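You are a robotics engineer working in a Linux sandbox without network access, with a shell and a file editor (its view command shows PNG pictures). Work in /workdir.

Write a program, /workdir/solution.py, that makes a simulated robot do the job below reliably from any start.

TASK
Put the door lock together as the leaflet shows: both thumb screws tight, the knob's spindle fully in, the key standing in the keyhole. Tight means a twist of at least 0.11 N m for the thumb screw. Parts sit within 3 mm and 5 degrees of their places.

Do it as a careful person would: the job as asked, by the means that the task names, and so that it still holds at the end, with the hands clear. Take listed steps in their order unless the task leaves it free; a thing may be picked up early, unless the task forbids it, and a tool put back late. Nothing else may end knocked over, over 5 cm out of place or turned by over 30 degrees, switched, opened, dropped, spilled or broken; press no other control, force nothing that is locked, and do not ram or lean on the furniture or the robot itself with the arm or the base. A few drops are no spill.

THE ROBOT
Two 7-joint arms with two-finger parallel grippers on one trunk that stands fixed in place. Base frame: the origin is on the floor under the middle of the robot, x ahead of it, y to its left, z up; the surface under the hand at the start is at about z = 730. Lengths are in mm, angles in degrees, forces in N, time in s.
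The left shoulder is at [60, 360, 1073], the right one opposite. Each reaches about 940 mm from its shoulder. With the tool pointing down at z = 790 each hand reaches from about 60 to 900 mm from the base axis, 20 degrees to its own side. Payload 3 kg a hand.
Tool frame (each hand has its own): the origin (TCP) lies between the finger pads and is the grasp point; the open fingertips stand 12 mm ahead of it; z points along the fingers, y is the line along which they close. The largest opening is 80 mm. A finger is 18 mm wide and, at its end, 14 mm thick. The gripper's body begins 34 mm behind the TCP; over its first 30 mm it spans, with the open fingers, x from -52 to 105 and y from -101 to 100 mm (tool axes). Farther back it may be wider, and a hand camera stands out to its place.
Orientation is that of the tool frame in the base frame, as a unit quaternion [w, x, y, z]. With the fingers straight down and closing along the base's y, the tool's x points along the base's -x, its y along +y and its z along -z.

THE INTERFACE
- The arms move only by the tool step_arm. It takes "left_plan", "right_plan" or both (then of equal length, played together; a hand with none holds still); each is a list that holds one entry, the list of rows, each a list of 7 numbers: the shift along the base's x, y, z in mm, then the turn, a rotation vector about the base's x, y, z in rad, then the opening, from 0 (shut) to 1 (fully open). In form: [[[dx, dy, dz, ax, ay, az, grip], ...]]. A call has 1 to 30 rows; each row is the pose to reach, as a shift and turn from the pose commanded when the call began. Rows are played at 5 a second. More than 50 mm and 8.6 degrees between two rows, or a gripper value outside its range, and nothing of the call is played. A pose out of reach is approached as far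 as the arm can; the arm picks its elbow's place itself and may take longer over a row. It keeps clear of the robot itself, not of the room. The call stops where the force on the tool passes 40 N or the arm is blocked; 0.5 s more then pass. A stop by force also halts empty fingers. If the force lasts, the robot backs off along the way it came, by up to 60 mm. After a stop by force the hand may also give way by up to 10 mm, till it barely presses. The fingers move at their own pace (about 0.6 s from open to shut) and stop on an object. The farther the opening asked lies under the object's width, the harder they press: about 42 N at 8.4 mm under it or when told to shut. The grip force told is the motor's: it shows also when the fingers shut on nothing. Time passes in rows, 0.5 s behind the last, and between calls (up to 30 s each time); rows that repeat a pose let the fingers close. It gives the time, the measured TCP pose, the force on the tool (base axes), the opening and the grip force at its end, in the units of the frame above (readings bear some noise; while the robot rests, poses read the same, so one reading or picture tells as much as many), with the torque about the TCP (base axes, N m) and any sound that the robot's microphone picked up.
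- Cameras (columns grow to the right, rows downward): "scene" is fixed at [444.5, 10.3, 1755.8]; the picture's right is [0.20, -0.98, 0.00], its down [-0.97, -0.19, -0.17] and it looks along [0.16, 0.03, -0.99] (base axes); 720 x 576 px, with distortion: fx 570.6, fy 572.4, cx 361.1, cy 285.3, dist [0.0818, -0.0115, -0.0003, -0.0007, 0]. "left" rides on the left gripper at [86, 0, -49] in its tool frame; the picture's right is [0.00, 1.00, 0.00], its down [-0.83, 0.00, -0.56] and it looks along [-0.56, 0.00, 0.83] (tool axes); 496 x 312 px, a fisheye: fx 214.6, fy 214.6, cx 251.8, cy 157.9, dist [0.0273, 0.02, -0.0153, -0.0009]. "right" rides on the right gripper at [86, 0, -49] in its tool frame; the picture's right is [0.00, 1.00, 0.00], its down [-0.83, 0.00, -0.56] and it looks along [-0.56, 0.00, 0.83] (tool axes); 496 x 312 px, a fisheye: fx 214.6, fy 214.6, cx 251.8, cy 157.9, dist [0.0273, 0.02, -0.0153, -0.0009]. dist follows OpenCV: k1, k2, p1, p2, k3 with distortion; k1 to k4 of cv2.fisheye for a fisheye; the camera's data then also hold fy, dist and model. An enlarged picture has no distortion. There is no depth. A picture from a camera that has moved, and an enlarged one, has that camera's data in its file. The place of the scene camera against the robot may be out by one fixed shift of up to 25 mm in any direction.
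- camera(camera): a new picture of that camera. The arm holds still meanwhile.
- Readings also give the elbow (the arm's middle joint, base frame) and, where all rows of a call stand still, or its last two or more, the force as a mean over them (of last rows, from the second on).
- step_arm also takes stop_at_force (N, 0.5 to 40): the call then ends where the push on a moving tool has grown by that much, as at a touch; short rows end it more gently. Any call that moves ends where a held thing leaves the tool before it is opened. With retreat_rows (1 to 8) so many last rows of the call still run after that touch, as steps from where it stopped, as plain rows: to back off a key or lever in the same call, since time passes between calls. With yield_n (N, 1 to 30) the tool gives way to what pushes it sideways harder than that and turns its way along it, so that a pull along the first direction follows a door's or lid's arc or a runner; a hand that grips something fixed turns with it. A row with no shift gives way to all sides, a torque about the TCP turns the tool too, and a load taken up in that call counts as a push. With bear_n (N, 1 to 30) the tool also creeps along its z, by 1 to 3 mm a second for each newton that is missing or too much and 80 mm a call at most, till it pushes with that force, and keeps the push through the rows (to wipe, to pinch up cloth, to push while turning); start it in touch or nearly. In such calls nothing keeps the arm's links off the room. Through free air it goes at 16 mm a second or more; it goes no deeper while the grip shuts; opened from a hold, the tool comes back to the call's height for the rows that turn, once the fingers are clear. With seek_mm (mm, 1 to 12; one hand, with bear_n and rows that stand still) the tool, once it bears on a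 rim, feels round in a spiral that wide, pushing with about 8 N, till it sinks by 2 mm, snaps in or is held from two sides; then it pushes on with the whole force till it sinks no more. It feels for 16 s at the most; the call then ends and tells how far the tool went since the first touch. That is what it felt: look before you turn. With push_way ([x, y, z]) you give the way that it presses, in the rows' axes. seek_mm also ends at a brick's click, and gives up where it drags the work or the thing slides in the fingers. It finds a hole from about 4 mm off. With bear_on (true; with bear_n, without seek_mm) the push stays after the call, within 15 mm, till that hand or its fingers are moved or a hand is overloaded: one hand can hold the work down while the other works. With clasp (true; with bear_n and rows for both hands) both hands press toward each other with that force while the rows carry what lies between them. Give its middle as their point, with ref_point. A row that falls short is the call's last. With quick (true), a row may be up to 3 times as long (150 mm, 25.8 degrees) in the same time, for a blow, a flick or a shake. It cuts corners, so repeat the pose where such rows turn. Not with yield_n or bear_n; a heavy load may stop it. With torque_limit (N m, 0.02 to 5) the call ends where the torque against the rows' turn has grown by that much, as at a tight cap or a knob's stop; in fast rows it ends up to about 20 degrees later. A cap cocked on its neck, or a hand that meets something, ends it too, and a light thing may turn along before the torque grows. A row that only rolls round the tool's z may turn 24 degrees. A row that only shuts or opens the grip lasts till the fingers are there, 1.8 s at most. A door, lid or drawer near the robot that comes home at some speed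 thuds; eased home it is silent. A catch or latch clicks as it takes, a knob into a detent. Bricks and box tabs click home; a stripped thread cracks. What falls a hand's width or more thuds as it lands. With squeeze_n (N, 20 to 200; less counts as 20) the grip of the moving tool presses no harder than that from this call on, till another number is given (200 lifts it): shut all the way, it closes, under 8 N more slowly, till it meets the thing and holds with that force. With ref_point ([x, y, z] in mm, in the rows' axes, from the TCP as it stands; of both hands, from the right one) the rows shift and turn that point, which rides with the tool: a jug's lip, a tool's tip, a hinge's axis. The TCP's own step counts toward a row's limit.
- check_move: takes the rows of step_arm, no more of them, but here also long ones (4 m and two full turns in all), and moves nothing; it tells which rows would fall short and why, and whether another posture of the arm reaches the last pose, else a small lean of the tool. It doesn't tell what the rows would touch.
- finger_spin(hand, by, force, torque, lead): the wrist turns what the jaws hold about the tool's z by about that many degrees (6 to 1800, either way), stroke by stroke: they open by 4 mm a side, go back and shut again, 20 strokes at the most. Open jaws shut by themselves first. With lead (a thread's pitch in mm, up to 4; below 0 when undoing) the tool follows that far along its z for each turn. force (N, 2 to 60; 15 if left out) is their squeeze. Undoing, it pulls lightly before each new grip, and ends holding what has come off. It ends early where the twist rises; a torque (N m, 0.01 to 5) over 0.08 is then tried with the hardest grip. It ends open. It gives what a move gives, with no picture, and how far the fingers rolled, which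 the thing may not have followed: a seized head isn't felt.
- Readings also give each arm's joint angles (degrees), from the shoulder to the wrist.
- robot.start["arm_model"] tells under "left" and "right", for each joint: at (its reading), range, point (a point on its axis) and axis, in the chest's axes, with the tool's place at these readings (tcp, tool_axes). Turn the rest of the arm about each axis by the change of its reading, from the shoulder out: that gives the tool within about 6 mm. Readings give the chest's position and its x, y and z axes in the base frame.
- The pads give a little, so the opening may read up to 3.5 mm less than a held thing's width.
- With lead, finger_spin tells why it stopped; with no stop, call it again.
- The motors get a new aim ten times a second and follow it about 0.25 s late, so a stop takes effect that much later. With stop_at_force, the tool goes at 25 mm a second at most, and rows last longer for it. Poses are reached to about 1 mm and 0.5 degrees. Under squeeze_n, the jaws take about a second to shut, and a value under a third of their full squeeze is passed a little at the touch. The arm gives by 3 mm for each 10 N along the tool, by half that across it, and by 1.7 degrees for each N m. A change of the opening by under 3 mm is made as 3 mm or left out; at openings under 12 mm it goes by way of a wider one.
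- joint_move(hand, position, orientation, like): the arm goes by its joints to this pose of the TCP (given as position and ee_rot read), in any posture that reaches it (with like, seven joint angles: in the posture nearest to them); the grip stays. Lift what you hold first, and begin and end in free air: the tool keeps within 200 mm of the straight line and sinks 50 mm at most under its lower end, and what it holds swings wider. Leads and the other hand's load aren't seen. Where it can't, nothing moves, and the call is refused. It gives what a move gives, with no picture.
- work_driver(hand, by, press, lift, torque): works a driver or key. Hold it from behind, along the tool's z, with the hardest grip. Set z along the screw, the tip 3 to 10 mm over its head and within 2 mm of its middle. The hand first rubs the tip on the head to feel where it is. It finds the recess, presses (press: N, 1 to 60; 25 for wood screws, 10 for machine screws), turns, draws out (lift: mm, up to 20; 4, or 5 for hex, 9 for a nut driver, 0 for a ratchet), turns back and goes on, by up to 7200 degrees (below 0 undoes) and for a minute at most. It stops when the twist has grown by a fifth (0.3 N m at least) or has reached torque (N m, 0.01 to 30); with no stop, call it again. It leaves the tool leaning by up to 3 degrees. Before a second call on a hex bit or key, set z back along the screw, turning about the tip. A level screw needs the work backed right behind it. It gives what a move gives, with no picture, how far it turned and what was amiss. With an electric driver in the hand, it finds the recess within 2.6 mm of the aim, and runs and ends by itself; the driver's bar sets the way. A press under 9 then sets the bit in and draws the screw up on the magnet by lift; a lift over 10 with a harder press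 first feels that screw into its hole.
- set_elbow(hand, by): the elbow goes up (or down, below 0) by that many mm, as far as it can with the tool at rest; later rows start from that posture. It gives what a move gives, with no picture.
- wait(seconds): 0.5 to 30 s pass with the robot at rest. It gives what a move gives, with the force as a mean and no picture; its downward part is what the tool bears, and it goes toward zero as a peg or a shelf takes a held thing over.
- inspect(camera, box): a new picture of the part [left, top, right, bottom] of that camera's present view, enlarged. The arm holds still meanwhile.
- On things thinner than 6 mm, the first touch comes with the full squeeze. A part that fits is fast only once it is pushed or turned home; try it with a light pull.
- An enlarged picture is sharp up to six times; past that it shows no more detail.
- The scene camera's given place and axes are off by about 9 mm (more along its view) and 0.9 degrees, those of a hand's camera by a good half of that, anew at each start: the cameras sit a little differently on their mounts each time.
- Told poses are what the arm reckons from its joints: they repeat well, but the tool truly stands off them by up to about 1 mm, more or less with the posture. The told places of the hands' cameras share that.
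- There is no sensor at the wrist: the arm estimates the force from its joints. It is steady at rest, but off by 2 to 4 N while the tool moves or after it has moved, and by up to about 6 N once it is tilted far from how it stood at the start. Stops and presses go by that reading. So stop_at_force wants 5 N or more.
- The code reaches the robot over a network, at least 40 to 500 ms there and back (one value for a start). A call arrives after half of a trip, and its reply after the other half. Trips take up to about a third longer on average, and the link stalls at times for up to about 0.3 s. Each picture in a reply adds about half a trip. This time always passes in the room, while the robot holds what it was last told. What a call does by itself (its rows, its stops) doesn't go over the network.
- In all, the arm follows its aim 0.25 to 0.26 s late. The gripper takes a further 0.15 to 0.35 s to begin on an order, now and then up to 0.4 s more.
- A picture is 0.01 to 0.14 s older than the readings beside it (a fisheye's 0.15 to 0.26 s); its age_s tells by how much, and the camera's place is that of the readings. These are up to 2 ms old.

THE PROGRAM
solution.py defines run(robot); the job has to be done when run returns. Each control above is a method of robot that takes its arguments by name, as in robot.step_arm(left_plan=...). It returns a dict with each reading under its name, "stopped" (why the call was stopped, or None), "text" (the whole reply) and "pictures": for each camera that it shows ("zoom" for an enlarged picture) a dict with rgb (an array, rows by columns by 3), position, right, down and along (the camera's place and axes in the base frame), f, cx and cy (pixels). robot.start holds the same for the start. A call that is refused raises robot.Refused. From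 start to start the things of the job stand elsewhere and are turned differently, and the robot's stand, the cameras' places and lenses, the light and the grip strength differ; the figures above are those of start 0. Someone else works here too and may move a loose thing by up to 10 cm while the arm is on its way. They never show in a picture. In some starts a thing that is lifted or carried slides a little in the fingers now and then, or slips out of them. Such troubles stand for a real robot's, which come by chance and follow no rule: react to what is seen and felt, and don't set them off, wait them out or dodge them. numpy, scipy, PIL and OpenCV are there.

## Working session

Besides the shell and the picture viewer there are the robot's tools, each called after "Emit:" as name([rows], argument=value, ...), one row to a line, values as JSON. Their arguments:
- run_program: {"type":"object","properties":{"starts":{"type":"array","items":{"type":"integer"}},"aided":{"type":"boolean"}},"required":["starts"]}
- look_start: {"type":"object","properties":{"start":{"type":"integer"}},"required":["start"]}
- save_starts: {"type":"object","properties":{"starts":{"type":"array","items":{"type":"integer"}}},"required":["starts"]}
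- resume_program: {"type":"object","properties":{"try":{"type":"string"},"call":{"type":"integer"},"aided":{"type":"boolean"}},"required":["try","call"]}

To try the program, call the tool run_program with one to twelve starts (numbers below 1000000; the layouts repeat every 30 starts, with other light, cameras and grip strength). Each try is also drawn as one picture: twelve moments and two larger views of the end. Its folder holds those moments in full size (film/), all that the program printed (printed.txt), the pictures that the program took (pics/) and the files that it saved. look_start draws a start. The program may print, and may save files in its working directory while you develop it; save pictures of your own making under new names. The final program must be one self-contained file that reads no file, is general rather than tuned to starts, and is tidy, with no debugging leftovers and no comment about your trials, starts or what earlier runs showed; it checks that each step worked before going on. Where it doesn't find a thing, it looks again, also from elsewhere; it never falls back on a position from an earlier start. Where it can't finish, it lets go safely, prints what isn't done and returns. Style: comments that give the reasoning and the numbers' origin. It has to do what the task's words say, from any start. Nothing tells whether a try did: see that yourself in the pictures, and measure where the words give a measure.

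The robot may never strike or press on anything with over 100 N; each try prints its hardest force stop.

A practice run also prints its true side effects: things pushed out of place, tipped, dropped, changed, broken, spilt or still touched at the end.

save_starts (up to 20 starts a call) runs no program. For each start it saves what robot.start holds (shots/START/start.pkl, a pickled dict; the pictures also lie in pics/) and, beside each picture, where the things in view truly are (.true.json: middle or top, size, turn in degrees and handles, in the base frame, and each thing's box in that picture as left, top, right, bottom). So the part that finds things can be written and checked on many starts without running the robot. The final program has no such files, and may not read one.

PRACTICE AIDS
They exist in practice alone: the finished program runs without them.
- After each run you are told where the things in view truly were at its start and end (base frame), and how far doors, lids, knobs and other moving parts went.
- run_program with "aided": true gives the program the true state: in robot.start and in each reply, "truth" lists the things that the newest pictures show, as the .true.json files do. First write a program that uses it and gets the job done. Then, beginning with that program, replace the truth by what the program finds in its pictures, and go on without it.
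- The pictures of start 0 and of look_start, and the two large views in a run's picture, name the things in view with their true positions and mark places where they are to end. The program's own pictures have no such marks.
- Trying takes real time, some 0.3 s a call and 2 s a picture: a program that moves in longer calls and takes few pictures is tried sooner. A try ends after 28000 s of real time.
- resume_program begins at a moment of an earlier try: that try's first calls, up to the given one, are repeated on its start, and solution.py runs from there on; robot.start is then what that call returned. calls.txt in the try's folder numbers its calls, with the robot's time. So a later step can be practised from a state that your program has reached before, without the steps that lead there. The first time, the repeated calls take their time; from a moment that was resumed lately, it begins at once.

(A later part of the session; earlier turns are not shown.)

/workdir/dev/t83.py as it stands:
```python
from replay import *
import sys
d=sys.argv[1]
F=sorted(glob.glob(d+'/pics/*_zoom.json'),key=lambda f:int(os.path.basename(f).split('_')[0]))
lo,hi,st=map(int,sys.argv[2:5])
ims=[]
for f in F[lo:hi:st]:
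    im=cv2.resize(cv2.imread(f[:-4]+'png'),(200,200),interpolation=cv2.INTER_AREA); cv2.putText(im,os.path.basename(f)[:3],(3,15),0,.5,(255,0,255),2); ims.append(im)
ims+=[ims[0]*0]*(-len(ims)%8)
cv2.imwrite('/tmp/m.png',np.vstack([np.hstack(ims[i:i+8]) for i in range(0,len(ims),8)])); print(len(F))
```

View /tmp/m.png

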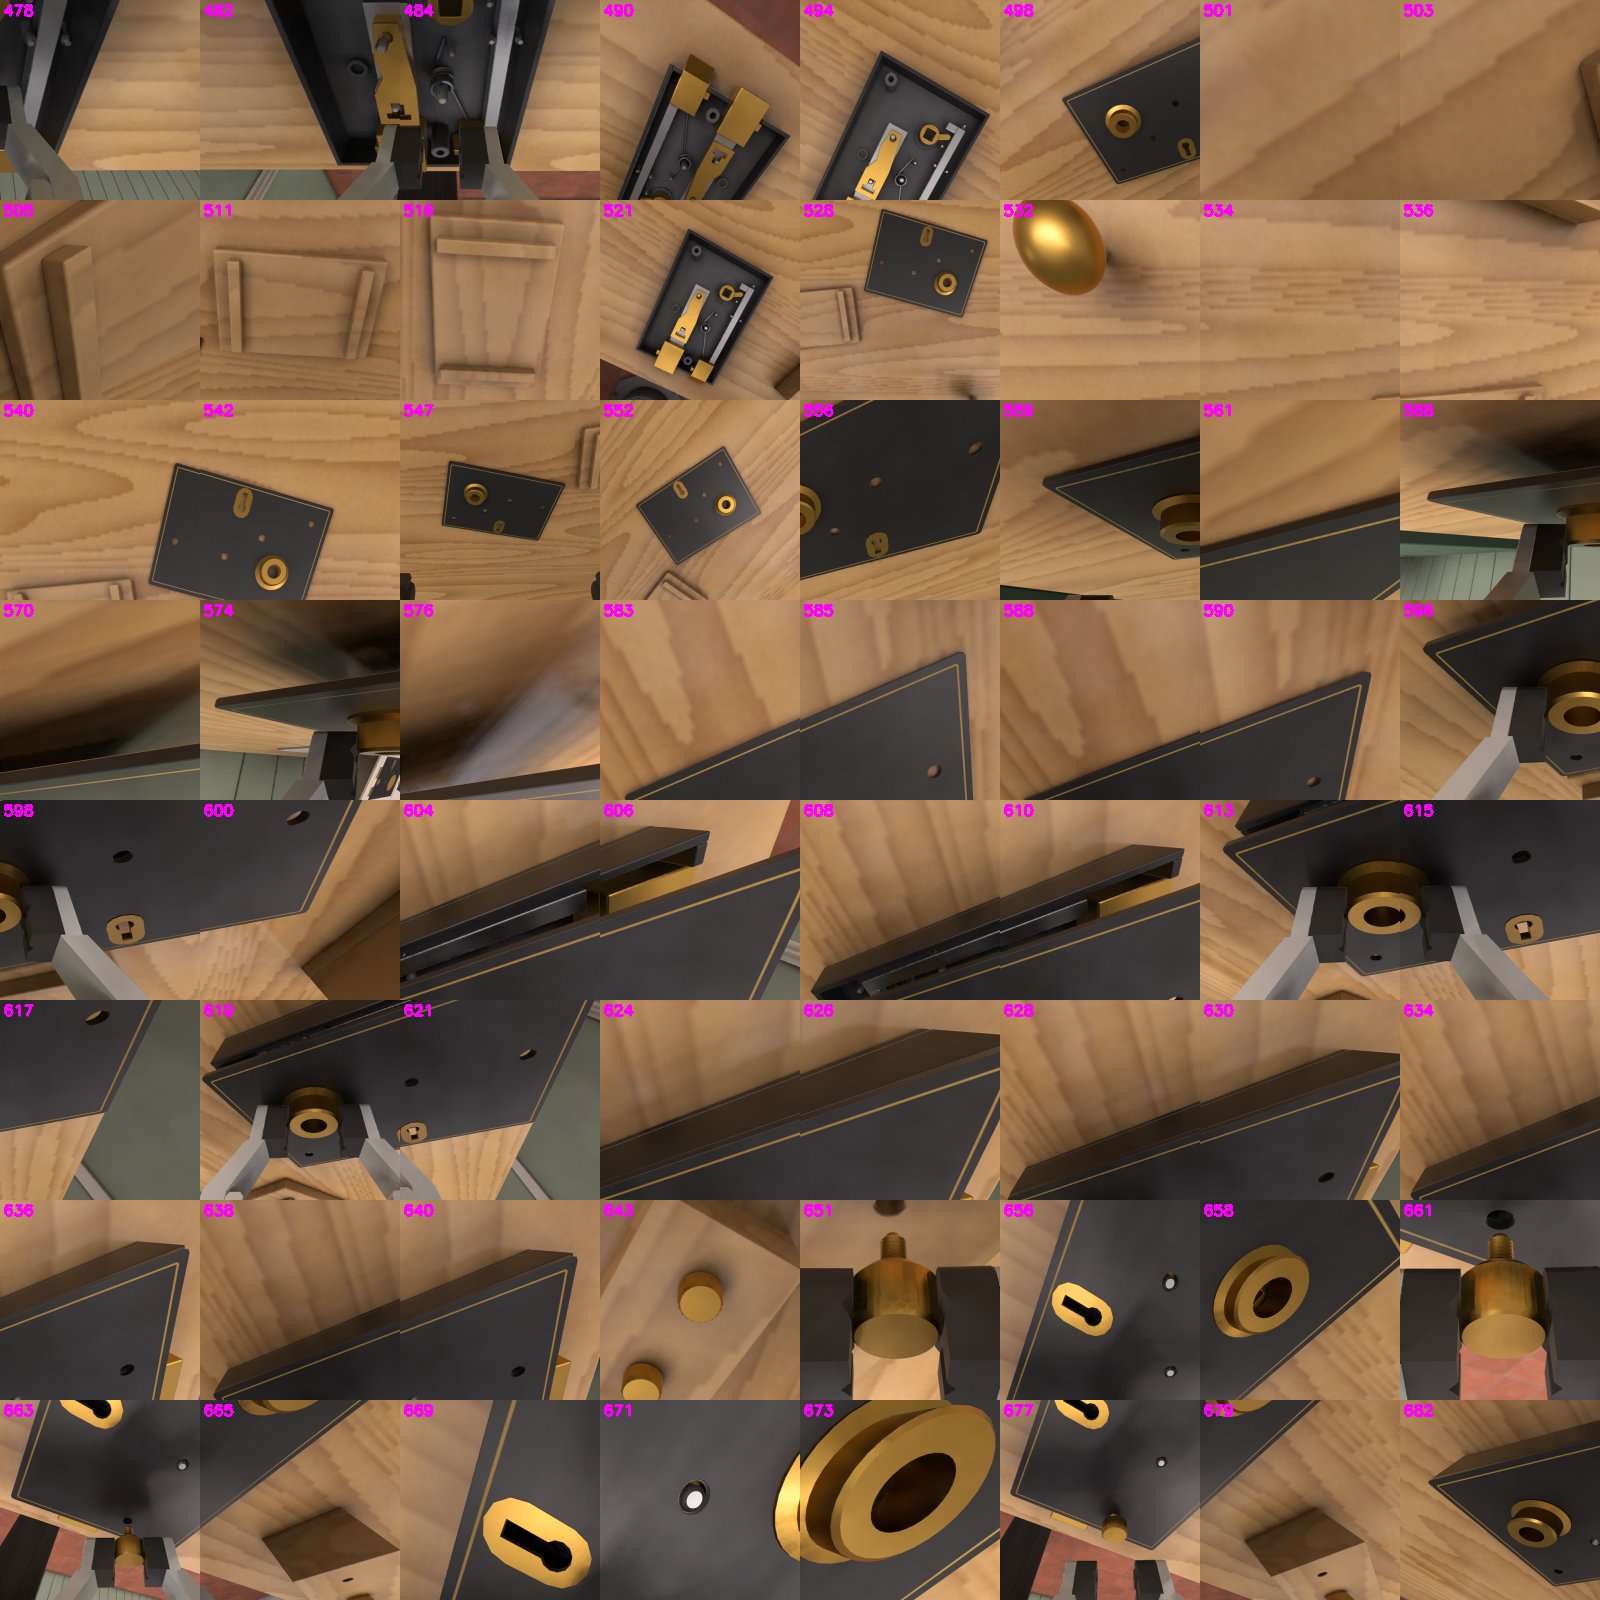

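Emit:
run_program(starts=[583,616,648,680,711,743,774,809], aided=false)

```text
start 583: the program ran to its end; ended at 970 s after 630 calls; force stops 0; side effects: none; picture: runs/050_start583/film.png
truly, at the start (base frame, mm): lock case middle [796.0, 158.0, 742.0], turned 2.0 degrees; dead bolt middle [642.0, 369.0, 737.0], turned -64.0 degrees; latch bolt middle [756.0, 340.0, 737.0], turned -82.0 degrees; square-holed follower middle [824.0, 3.0, 739.0], turned 12.0 degrees; latch spring middle [751.0, -16.0, 737.0], turned -129.0 degrees; lock lever middle [856.0, 413.0, 751.0], turned -3.0 degrees; lock lever middle [853.0, 358.0, 751.0], turned -3.0 degrees; lock lever middle [850.0, 304.0, 751.0], turned -3.0 degrees; lock cover middle [831.0, -208.0, 753.0], turned 140.0 degrees; door knob middle [688.0, -347.0, 767.0], turned 145.0 degrees; iron key middle [620.0, -136.0, 774.0], turned -87.0 degrees; thumb screw middle [616.0, -46.0, 767.0], turned -87.0 degrees; thumb screw middle [618.0, -91.0, 767.0], turned -87.0 degrees; screw holder middle [620.0, -121.0, 748.0], turned -87.0 degrees; lever holder middle [857.0, 358.0, 740.0], turned -93.0 degrees; cover holder middle [830.0, -148.0, 739.0], turned -93.0 degrees
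truly, at the end (base frame, mm): lock case middle [634.0, 104.0, 742.0], turned -91.0 degrees; dead bolt middle [618.0, 76.0, 740.0], turned -91.0 degrees; latch bolt middle [665.0, 87.0, 740.0], turned -91.0 degrees; square-holed follower middle [655.0, 141.0, 742.0], turned -91.0 degrees; latch spring middle [650.0, 85.0, 740.0], turned -91.0 degrees; lock lever middle [621.0, 96.0, 737.0], turned -91.0 degrees; lock lever middle [621.0, 96.0, 740.0], turned -91.0 degrees; lock lever middle [621.0, 96.0, 743.0], turned -91.0 degrees; lock cover middle [634.0, 105.0, 758.0], turned -91.0 degrees; door knob middle [650.0, 140.0, 773.0], turned 178.0 degrees; iron key middle [600.0, 98.0, 771.0], turned -91.0 degrees; thumb screw middle [643.0, 44.0, 754.0], turned -92.0 degrees; thumb screw middle [598.0, 165.0, 754.0], turned -89.0 degrees
The lock is put together.

start 616: the program ran to its end; ended at 1110 s after 674 calls; force stops 0; side effects: none; picture: runs/050_start616/film.png
truly, at the start (base frame, mm): lock case middle [730.0, 79.0, 742.0], turned 116.0 degrees; dead bolt middle [878.0, 511.0, 737.0], turned -64.0 degrees; latch bolt middle [618.0, 347.0, 737.0], turned -112.0 degrees; square-holed follower middle [549.0, 49.0, 739.0], turned 16.0 degrees; latch spring middle [601.0, 150.0, 737.0], turned 61.0 degrees; lock lever middle [764.0, 372.0, 751.0], turned 8.0 degrees; lock lever middle [772.0, 317.0, 751.0], turned 8.0 degrees; lock lever middle [779.0, 263.0, 751.0], turned 8.0 degrees; lock cover middle [747.0, -127.0, 755.0], turned -88.0 degrees; door knob middle [795.0, -268.0, 767.0], turned 26.0 degrees; iron key middle [615.0, -162.0, 774.0], turned -72.0 degrees; thumb screw middle [588.0, -76.0, 767.0], turned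 -72.0 degrees; thumb screw middle [602.0, -119.0, 767.0], turned -72.0 degrees; screw holder middle [611.0, -148.0, 748.0], turned -72.0 degrees; cover holder middle [747.0, -127.0, 739.0], turned -88.0 degrees; lever holder middle [775.0, 318.0, 740.0], turned -82.0 degrees
truly, at the end (base frame, mm): lock case middle [657.0, 60.0, 742.0], turned -119.0 degrees; dead bolt middle [630.0, 43.0, 740.0], turned -120.0 degrees; latch bolt middle [678.0, 31.0, 740.0], turned -120.0 degrees; square-holed follower middle [692.0, 82.0, 742.0], turned -119.0 degrees; latch spring middle [663.0, 36.0, 740.0], turned -120.0 degrees; lock lever middle [642.0, 59.0, 737.0], turned -120.0 degrees; lock lever middle [642.0, 59.0, 740.0], turned -120.0 degrees; lock lever middle [642.0, 59.0, 743.0], turned -118.0 degrees; lock cover middle [657.0, 61.0, 758.0], turned -119.0 degrees; door knob middle [687.0, 84.0, 773.0], turned 151.0 degrees; iron key middle [623.0, 71.0, 771.0], turned -119.0 degrees; thumb screw middle [637.0, 3.0, 754.0], turned -123.0 degrees; thumb screw middle [654.0, 131.0, 754.0], turned -111.0 degrees
Trying again: the right hand did not get where it was sent (None).
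The lock is put together.

start 648: the program ran to its end; ended at 1215 s after 694 calls; force stops 0; side effects: none; picture: runs/050_start648/film.png
truly, at the start (base frame, mm): lock case middle [658.0, 59.0, 742.0], turned -174.0 degrees; dead bolt middle [598.0, 375.0, 737.0], turned -24.0 degrees; latch bolt middle [638.0, 208.0, 737.0], turned -63.0 degrees; square-holed follower middle [791.0, 107.0, 739.0], turned -166.0 degrees; latch spring middle [568.0, -384.0, 737.0], turned 103.0 degrees; lock lever middle [801.0, 284.0, 751.0], turned 12.0 degrees; lock lever middle [813.0, 230.0, 751.0], turned 12.0 degrees; lock lever middle [824.0, 177.0, 751.0], turned 12.0 degrees; lock cover middle [798.0, -138.0, 755.0], turned -63.0 degrees; door knob middle [576.0, -157.0, 767.0], turned 95.0 degrees; iron key middle [652.0, -247.0, 774.0], turned -93.0 degrees; thumb screw middle [657.0, -157.0, 767.0], turned -93.0 degrees; thumb screw middle [655.0, -202.0, 767.0], turned -93.0 degrees; screw holder middle [653.0, -232.0, 748.0], turned -93.0 degrees; lever holder middle [816.0, 231.0, 740.0], turned -78.0 degrees; cover holder middle [779.0, -169.0, 739.0], turned -104.0 degrees
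truly, at the end (base frame, mm): lock case middle [636.0, 30.0, 742.0], turned -30.0 degrees; dead bolt middle [654.0, 3.0, 740.0], turned -29.0 degrees; latch bolt middle [666.0, 50.0, 740.0], turned -30.0 degrees; square-holed follower middle [615.0, 66.0, 742.0], turned -29.0 degrees; lock lever middle [637.0, 15.0, 737.0], turned -29.0 degrees; lock lever middle [637.0, 15.0, 740.0], turned -29.0 degrees; lock lever middle [637.0, 15.0, 743.0], turned -29.0 degrees; lock cover middle [636.0, 30.0, 758.0], turned -30.0 degrees; door knob middle [613.0, 61.0, 773.0], turned 61.0 degrees; iron key middle [627.0, -2.0, 771.0], turned -30.0 degrees; thumb screw middle [693.0, 10.0, 754.0], turned -32.0 degrees; thumb screw middle [566.0, 28.0, 754.0], turned -39.0 degrees; screw holder middle [653.0, -232.0, 748.0], turned -93.0 degrees
Trying again: the latch bolt has slid too far in the fingers.
The lock is put together.

start 680: the program ran to its end; ended at 1263 s after 706 calls; force stops 0; side effects: none; picture: runs/050_start680/film.png
truly, at the start (base frame, mm): lock case middle [646.0, 81.0, 742.0], turned -157.0 degrees; dead bolt middle [586.0, 238.0, 737.0], turned 66.0 degrees; latch bolt middle [677.0, 301.0, 737.0], turned -85.0 degrees; square-holed follower middle [619.0, 375.0, 739.0], turned 80.0 degrees; latch spring middle [812.0, -335.0, 737.0], turned 46.0 degrees; lock lever middle [785.0, 339.0, 751.0], turned 2.0 degrees; lock lever middle [786.0, 284.0, 751.0], turned 2.0 degrees; lock lever middle [788.0, 229.0, 751.0], turned 2.0 degrees; lock cover middle [810.0, -116.0, 750.0], turned -97.0 degrees; door knob middle [670.0, -90.0, 767.0], turned 163.0 degrees; iron key middle [635.0, -255.0, 774.0], turned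 -90.0 degrees; thumb screw middle [635.0, -165.0, 767.0], turned -90.0 degrees; thumb screw middle [635.0, -210.0, 767.0], turned -90.0 degrees; screw holder middle [635.0, -240.0, 748.0], turned -90.0 degrees; cover holder middle [771.0, -188.0, 739.0], turned -99.0 degrees; lock leaflet middle [1002.0, 72.0, 863.0], turned -92.0 degrees
truly, at the end (base frame, mm): lock case middle [642.0, 75.0, 742.0], turned 119.0 degrees; dead bolt middle [642.0, 107.0, 740.0], turned 119.0 degrees; latch bolt middle [607.0, 74.0, 740.0], turned 119.0 degrees; square-holed follower middle [642.0, 34.0, 742.0], turned 119.0 degrees; latch spring middle [619.0, 84.0, 740.0], turned 119.0 degrees; lock lever middle [650.0, 89.0, 737.0], turned 118.0 degrees; lock lever middle [650.0, 89.0, 740.0], turned 119.0 degrees; lock lever middle [650.0, 89.0, 743.0], turned 119.0 degrees; lock cover middle [642.0, 76.0, 758.0], turned 119.0 degrees; door knob middle [646.0, 38.0, 773.0], turned -61.0 degrees; iron key middle [667.0, 99.0, 771.0], turned 119.0 degrees; thumb screw middle [604.0, 123.0, 754.0], turned 178.0 degrees; thumb screw middle [704.0, 41.0, 754.0], turned 118.0 degrees; screw holder middle [635.0, -240.0, 748.0], turned -90.0 degrees
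Trying again: the follower is not where it was.
Trying again: the knob is not where it was.
The lock is put together.

start 711: the program ran to its end; ended at 1115 s after 612 calls; force stops 0; side effects: none; picture: runs/050_start711/film.png
truly, at the start (base frame, mm): lock case middle [677.0, 34.0, 742.0], turned -5.0 degrees; dead bolt middle [657.0, 343.0, 737.0], turned -72.0 degrees; latch bolt middle [807.0, 30.0, 737.0], turned -92.0 degrees; square-holed follower middle [869.0, 259.0, 739.0], turned -3.0 degrees; latch spring middle [557.0, -276.0, 737.0], turned -164.0 degrees; lock lever middle [764.0, 332.0, 751.0], turned 4.0 degrees; lock lever middle [768.0, 277.0, 751.0], turned 4.0 degrees; lock lever middle [772.0, 223.0, 751.0], turned 4.0 degrees; lock cover middle [796.0, -292.0, 748.0], turned 2.0 degrees; door knob middle [806.0, -416.0, 767.0], turned 172.0 degrees; iron key middle [649.0, -285.0, 774.0], turned -98.0 degrees; thumb screw middle [662.0, -196.0, 767.0], turned -98.0 degrees; thumb screw middle [656.0, -240.0, 767.0], turned -98.0 degrees; lever holder middle [772.0, 278.0, 740.0], turned -86.0 degrees; screw holder middle [651.0, -270.0, 748.0], turned -98.0 degrees; cover holder middle [771.0, -213.0, 739.0], turned -84.0 degrees
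truly, at the end (base frame, mm): lock case middle [670.0, 32.0, 742.0], turned 122.0 degrees; dead bolt middle [668.0, 64.0, 740.0], turned 122.0 degrees; latch bolt middle [634.0, 28.0, 740.0], turned 121.0 degrees; square-holed follower middle [672.0, -9.0, 742.0], turned 122.0 degrees; latch spring middle [645.0, 39.0, 740.0], turned 121.0 degrees; lock lever middle [677.0, 46.0, 737.0], turned 122.0 degrees; lock lever middle [677.0, 46.0, 740.0], turned 122.0 degrees; lock lever middle [676.0, 46.0, 743.0], turned 123.0 degrees; lock cover middle [670.0, 33.0, 758.0], turned 122.0 degrees; door knob middle [676.0, -5.0, 773.0], turned -58.0 degrees; iron key middle [694.0, 56.0, 771.0], turned 122.0 degrees; thumb screw middle [629.0, 77.0, 754.0], turned 122.0 degrees; thumb screw middle [733.0, 1.0, 754.0], turned 125.0 degrees; screw holder middle [651.0, -270.0, 748.0], turned -98.0 degrees
Trying again: the latch bolt is not where it was.
The lock is put together.

start 743: the program ran to its end; ended at 1355 s after 737 calls; force stops 0; side effects: none; picture: runs/050_start743/film.png
truly, at the start (base frame, mm): lock case middle [731.0, 77.0, 742.0], turned 87.0 degrees; dead bolt middle [784.0, 471.0, 737.0], turned -42.0 degrees; latch bolt middle [571.0, 285.0, 737.0], turned -121.0 degrees; square-holed follower middle [611.0, -79.0, 739.0], turned -165.0 degrees; latch spring middle [573.0, 10.0, 737.0], turned -13.0 degrees; lock lever middle [780.0, 363.0, 751.0], turned 5.0 degrees; lock lever middle [786.0, 308.0, 751.0], turned 5.0 degrees; lock lever middle [791.0, 254.0, 751.0], turned 5.0 degrees; lock cover middle [782.0, -153.0, 751.0], turned 71.0 degrees; door knob middle [555.0, -228.0, 767.0], turned 94.0 degrees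; iron key middle [636.0, -251.0, 774.0], turned -85.0 degrees; thumb screw middle [628.0, -161.0, 767.0], turned -85.0 degrees; thumb screw middle [632.0, -206.0, 767.0], turned -85.0 degrees; screw holder middle [635.0, -236.0, 748.0], turned -85.0 degrees; lever holder middle [789.0, 309.0, 740.0], turned -85.0 degrees; cover holder middle [747.0, -88.0, 739.0], turned -78.0 degrees
truly, at the end (base frame, mm): lock case middle [647.0, 75.0, 742.0], turned -60.0 degrees; dead bolt middle [648.0, 43.0, 740.0], turned -61.0 degrees; latch bolt middle [683.0, 77.0, 740.0], turned -60.0 degrees; square-holed follower middle [647.0, 116.0, 742.0], turned -60.0 degrees; latch spring middle [672.0, 67.0, 740.0], turned -61.0 degrees; lock lever middle [640.0, 62.0, 737.0], turned -59.0 degrees; lock lever middle [640.0, 62.0, 740.0], turned -59.0 degrees; lock lever middle [640.0, 62.0, 743.0], turned -59.0 degrees; lock cover middle [647.0, 75.0, 758.0], turned -60.0 degrees; door knob middle [643.0, 113.0, 773.0], turned 28.0 degrees; iron key middle [621.0, 51.0, 771.0], turned -60.0 degrees; thumb screw middle [686.0, 28.0, 754.0], turned -66.0 degrees; thumb screw middle [585.0, 109.0, 754.0], turned -67.0 degrees; screw holder middle [634.0, -237.0, 748.0], turned -85.0 degrees
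Trying again: the cover is not where it was.
The lock is put together.

start 774: the program ran to its end; ended at 1293 s after 657 calls; force stops 0; side effects: none; picture: runs/050_start774/film.png
truly, at the start (base frame, mm): lock case middle [748.0, 30.0, 742.0], turned -58.0 degrees; dead bolt middle [609.0, 302.0, 737.0], turned -81.0 degrees; latch bolt middle [682.0, 274.0, 737.0], turned -97.0 degrees; square-holed follower middle [555.0, -195.0, 739.0], turned 159.0 degrees; latch spring middle [872.0, -325.0, 737.0], turned -132.0 degrees; lock lever middle [774.0, 377.0, 751.0], turned 11.0 degrees; lock lever middle [784.0, 323.0, 751.0], turned 11.0 degrees; lock lever middle [794.0, 269.0, 751.0], turned 11.0 degrees; lock cover middle [790.0, -193.0, 755.0], turned -87.0 degrees; door knob middle [711.0, -410.0, 746.0], turned 90.0 degrees; iron key middle [646.0, -291.0, 774.0], turned -85.0 degrees; thumb screw middle [638.0, -201.0, 767.0], turned -85.0 degrees; thumb screw middle [642.0, -246.0, 767.0], turned -85.0 degrees; screw holder middle [645.0, -276.0, 748.0], turned -85.0 degrees; lever holder middle [788.0, 324.0, 740.0], turned -79.0 degrees; cover holder middle [771.0, -196.0, 739.0], turned -87.0 degrees
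truly, at the end (base frame, mm): lock case middle [687.0, 20.0, 742.0], turned -125.0 degrees; dead bolt middle [658.0, 4.0, 740.0], turned -125.0 degrees; latch bolt middle [704.0, -12.0, 740.0], turned -125.0 degrees; square-holed follower middle [724.0, 38.0, 742.0], turned -126.0 degrees; latch spring middle [691.0, -5.0, 740.0], turned -124.0 degrees; lock lever middle [672.0, 20.0, 737.0], turned -124.0 degrees; lock lever middle [672.0, 20.0, 740.0], turned -124.0 degrees; lock lever middle [672.0, 20.0, 743.0], turned -124.0 degrees; lock cover middle [687.0, 20.0, 758.0], turned -125.0 degrees; door knob middle [720.0, 41.0, 773.0], turned 145.0 degrees; iron key middle [655.0, 32.0, 771.0], turned -124.0 degrees; thumb screw middle [661.0, -35.0, 754.0], turned -53.0 degrees; thumb screw middle [691.0, 90.0, 754.0], turned -65.0 degrees; screw holder middle [645.0, -276.0, 748.0], turned -85.0 degrees
Trying again: the spring is not where it was.
The lock is put together.

start 809: the program ran to its end; ended at 1585 s after 827 calls; force stops 1, the hardest at 40 N; side effects: none; picture: runs/050_start809/film.png
truly, at the start (base frame, mm): lock case middle [770.0, 75.0, 742.0], turned -89.0 degrees; dead bolt middle [576.0, 315.0, 737.0], turned -77.0 degrees; latch bolt middle [676.0, 386.0, 737.0], turned -89.0 degrees; square-holed follower middle [648.0, 3.0, 739.0], turned -165.0 degrees; latch spring middle [646.0, 207.0, 737.0], turned 17.0 degrees; lock lever middle [775.0, 323.0, 751.0], turned 6.0 degrees; lock lever middle [780.0, 269.0, 751.0], turned 6.0 degrees; lock lever middle [786.0, 214.0, 751.0], turned 6.0 degrees; lock cover middle [785.0, -227.0, 752.0], turned 36.0 degrees; door knob middle [555.0, -263.0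, 767.0], turned 23.0 degrees; iron key middle [640.0, -253.0, 774.0], turned -91.0 degrees; thumb screw middle [642.0, -163.0, 767.0], turned -91.0 degrees; thumb screw middle [641.0, -208.0, 767.0], turned -91.0 degrees; lever holder middle [784.0, 269.0, 740.0], turned -84.0 degrees; screw holder middle [640.0, -238.0, 748.0], turned -91.0 degrees; lock leaflet middle [957.0, 118.0, 863.0], turned -88.0 degrees
truly, at the end (base frame, mm): lock case middle [674.0, 46.0, 742.0], turned -91.0 degrees; dead bolt middle [658.0, 17.0, 740.0], turned -90.0 degrees; latch bolt middle [705.0, 30.0, 740.0], turned -90.0 degrees; square-holed follower middle [694.0, 81.0, 742.0], turned -91.0 degrees; latch spring middle [690.0, 27.0, 740.0], turned -92.0 degrees; lock lever middle [660.0, 38.0, 737.0], turned -92.0 degrees; lock lever middle [660.0, 38.0, 740.0], turned -92.0 degrees; lock lever middle [660.0, 38.0, 743.0], turned -92.0 degrees; lock cover middle [674.0, 46.0, 758.0], turned -91.0 degrees; door knob middle [689.0, 81.0, 773.0], turned 0.0 degrees; iron key middle [640.0, 38.0, 771.0], turned -93.0 degrees; thumb screw middle [683.0, -14.0, 754.0], turned -175.0 degrees; thumb screw middle [637.0, 106.0, 754.0], turned -60.0 degrees; screw holder middle [640.0, -238.0, 748.0], turned -91.0 degrees
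Trying again: the right hand did not get where it was sent (stopped in row 10 (right hand): the held thing left the tool; the commanded pose is now the measured one).
Trying again: the cover has slid too far in the fingers.
Trying again: the thumb screw is not where it was.
The lock is put together.
```

```bash
cd /workdir; cmp solution.py runs/050_start809/solution.py && cmp solution.py runs/049_start331/solution.py && echo "same file as tested"; grep -c -E "pickle|log\(.*file=|dev only" solution.py; cp solution.py solution_tested_050.py.bak
for n in 616 809; do echo "== $n"; cat runs/050_start$n/printed.txt; ls runs/050_start$n; done
cd dev; python3 t83.py /workdir/runs/050_start648 215 343 2
```

```text
same file as tested
0
== 616
Trying again: the right hand did not get where it was sent (None).
The lock is put together.
calls.txt
film
film.png
pics
printed.txt
solution.py
== 809
Trying again: the right hand did not get where it was sent (stopped in row 10 (right hand): the held thing left the tool; the commanded pose is now the measured one).
Trying again: the cover has slid too far in the fingers.
Trying again: the thumb screw is not where it was.
The lock is put together.
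calls.txt
film
film.png
pics
printed.txt
solution.py
440
```

View /tmp/m.png

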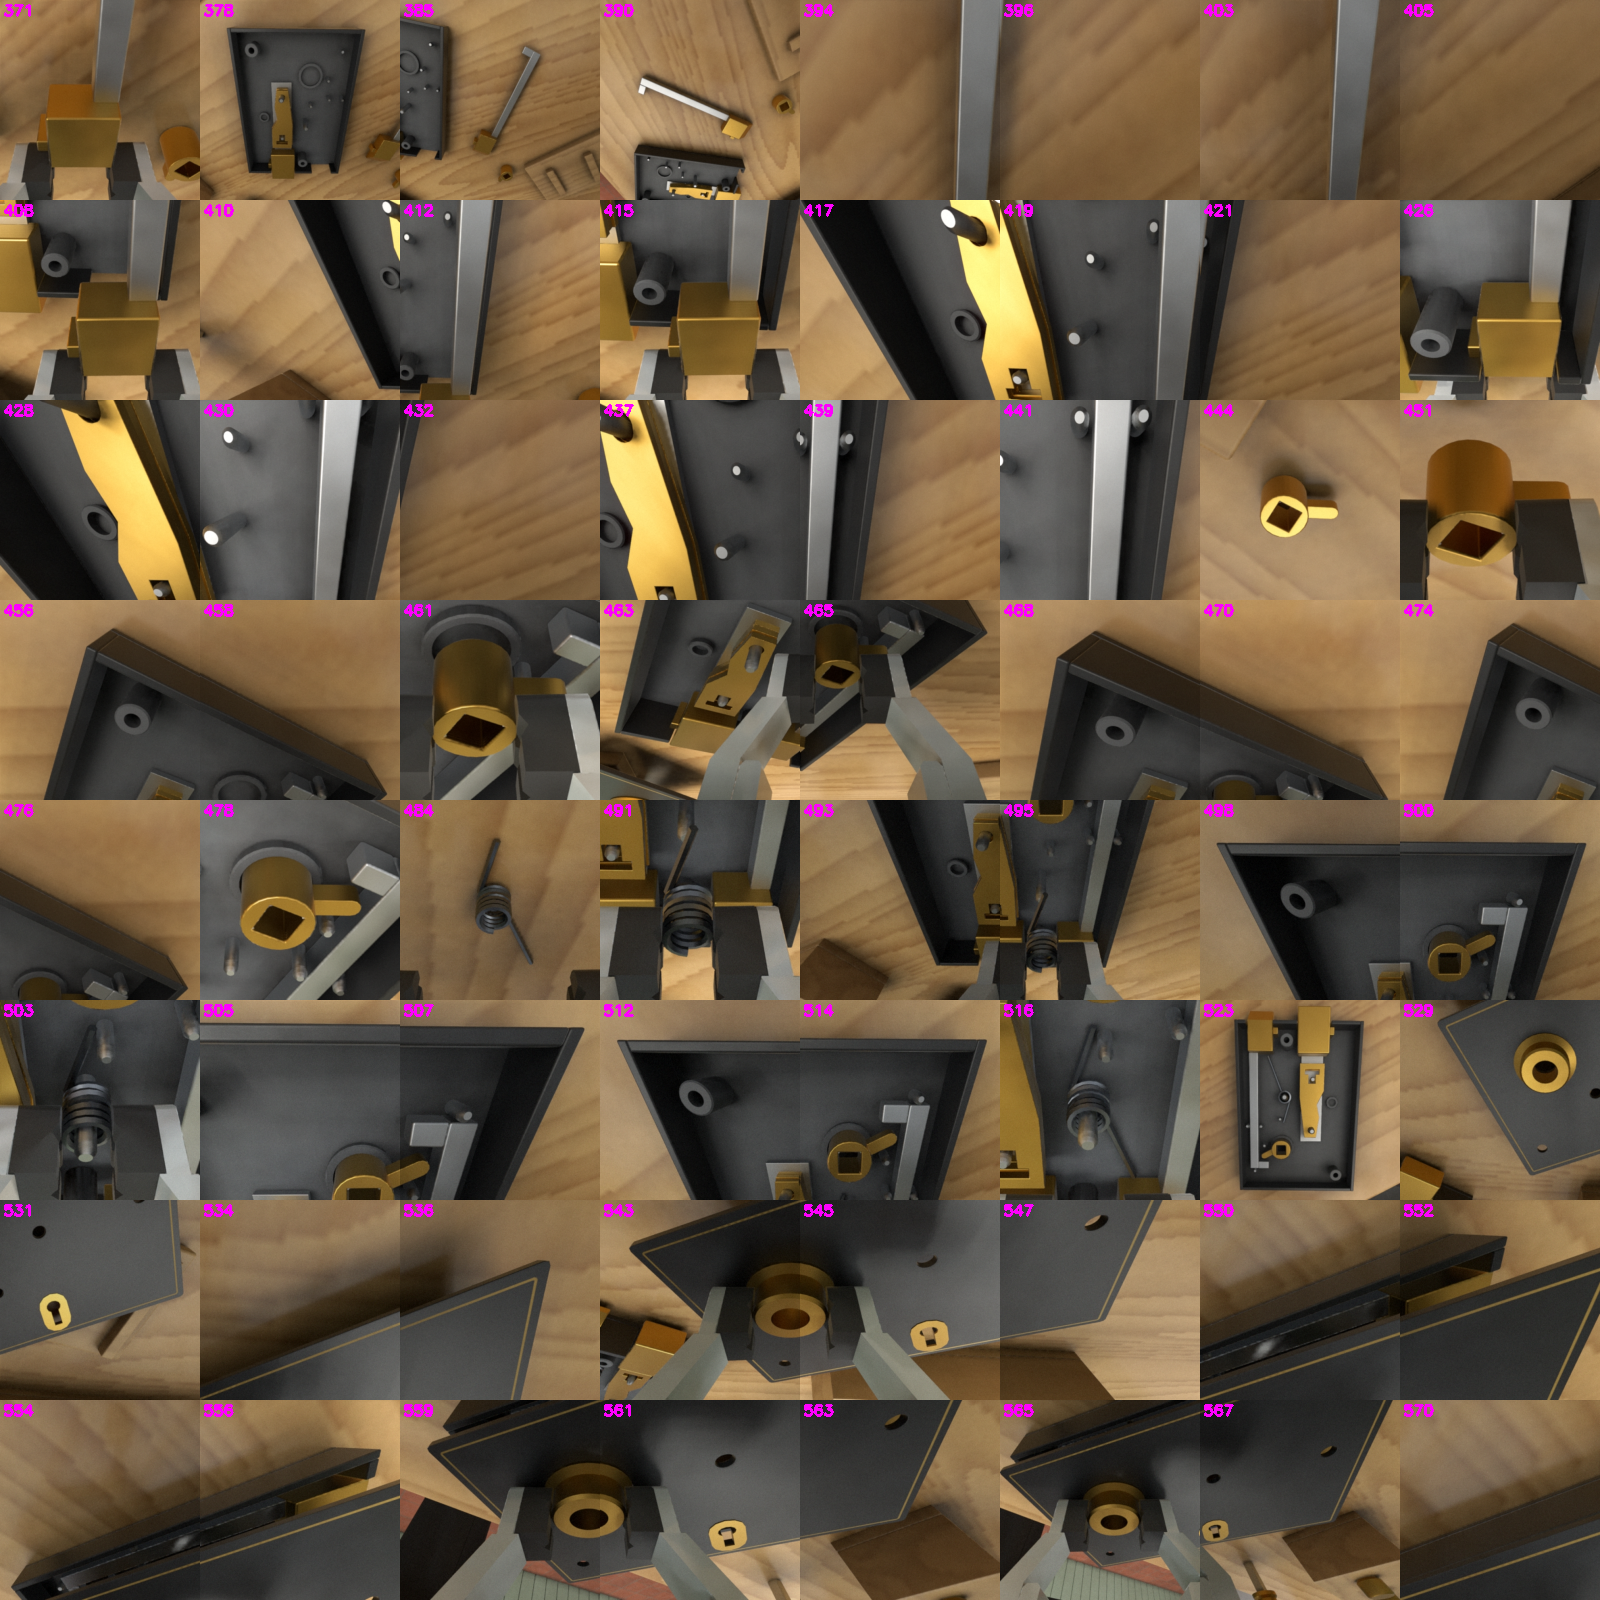

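View /workdir/runs/050_start809/film.png

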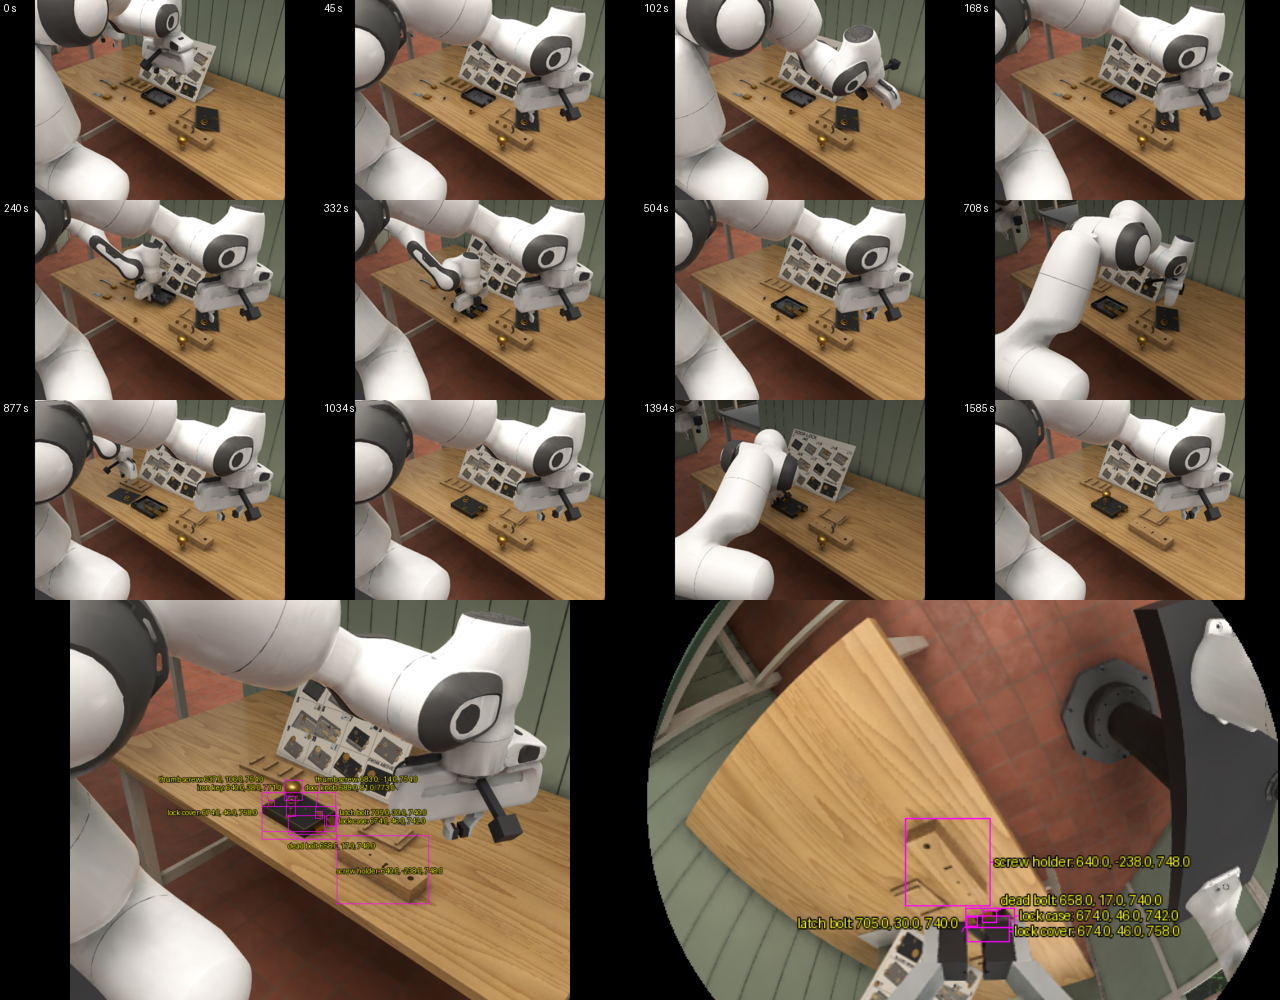

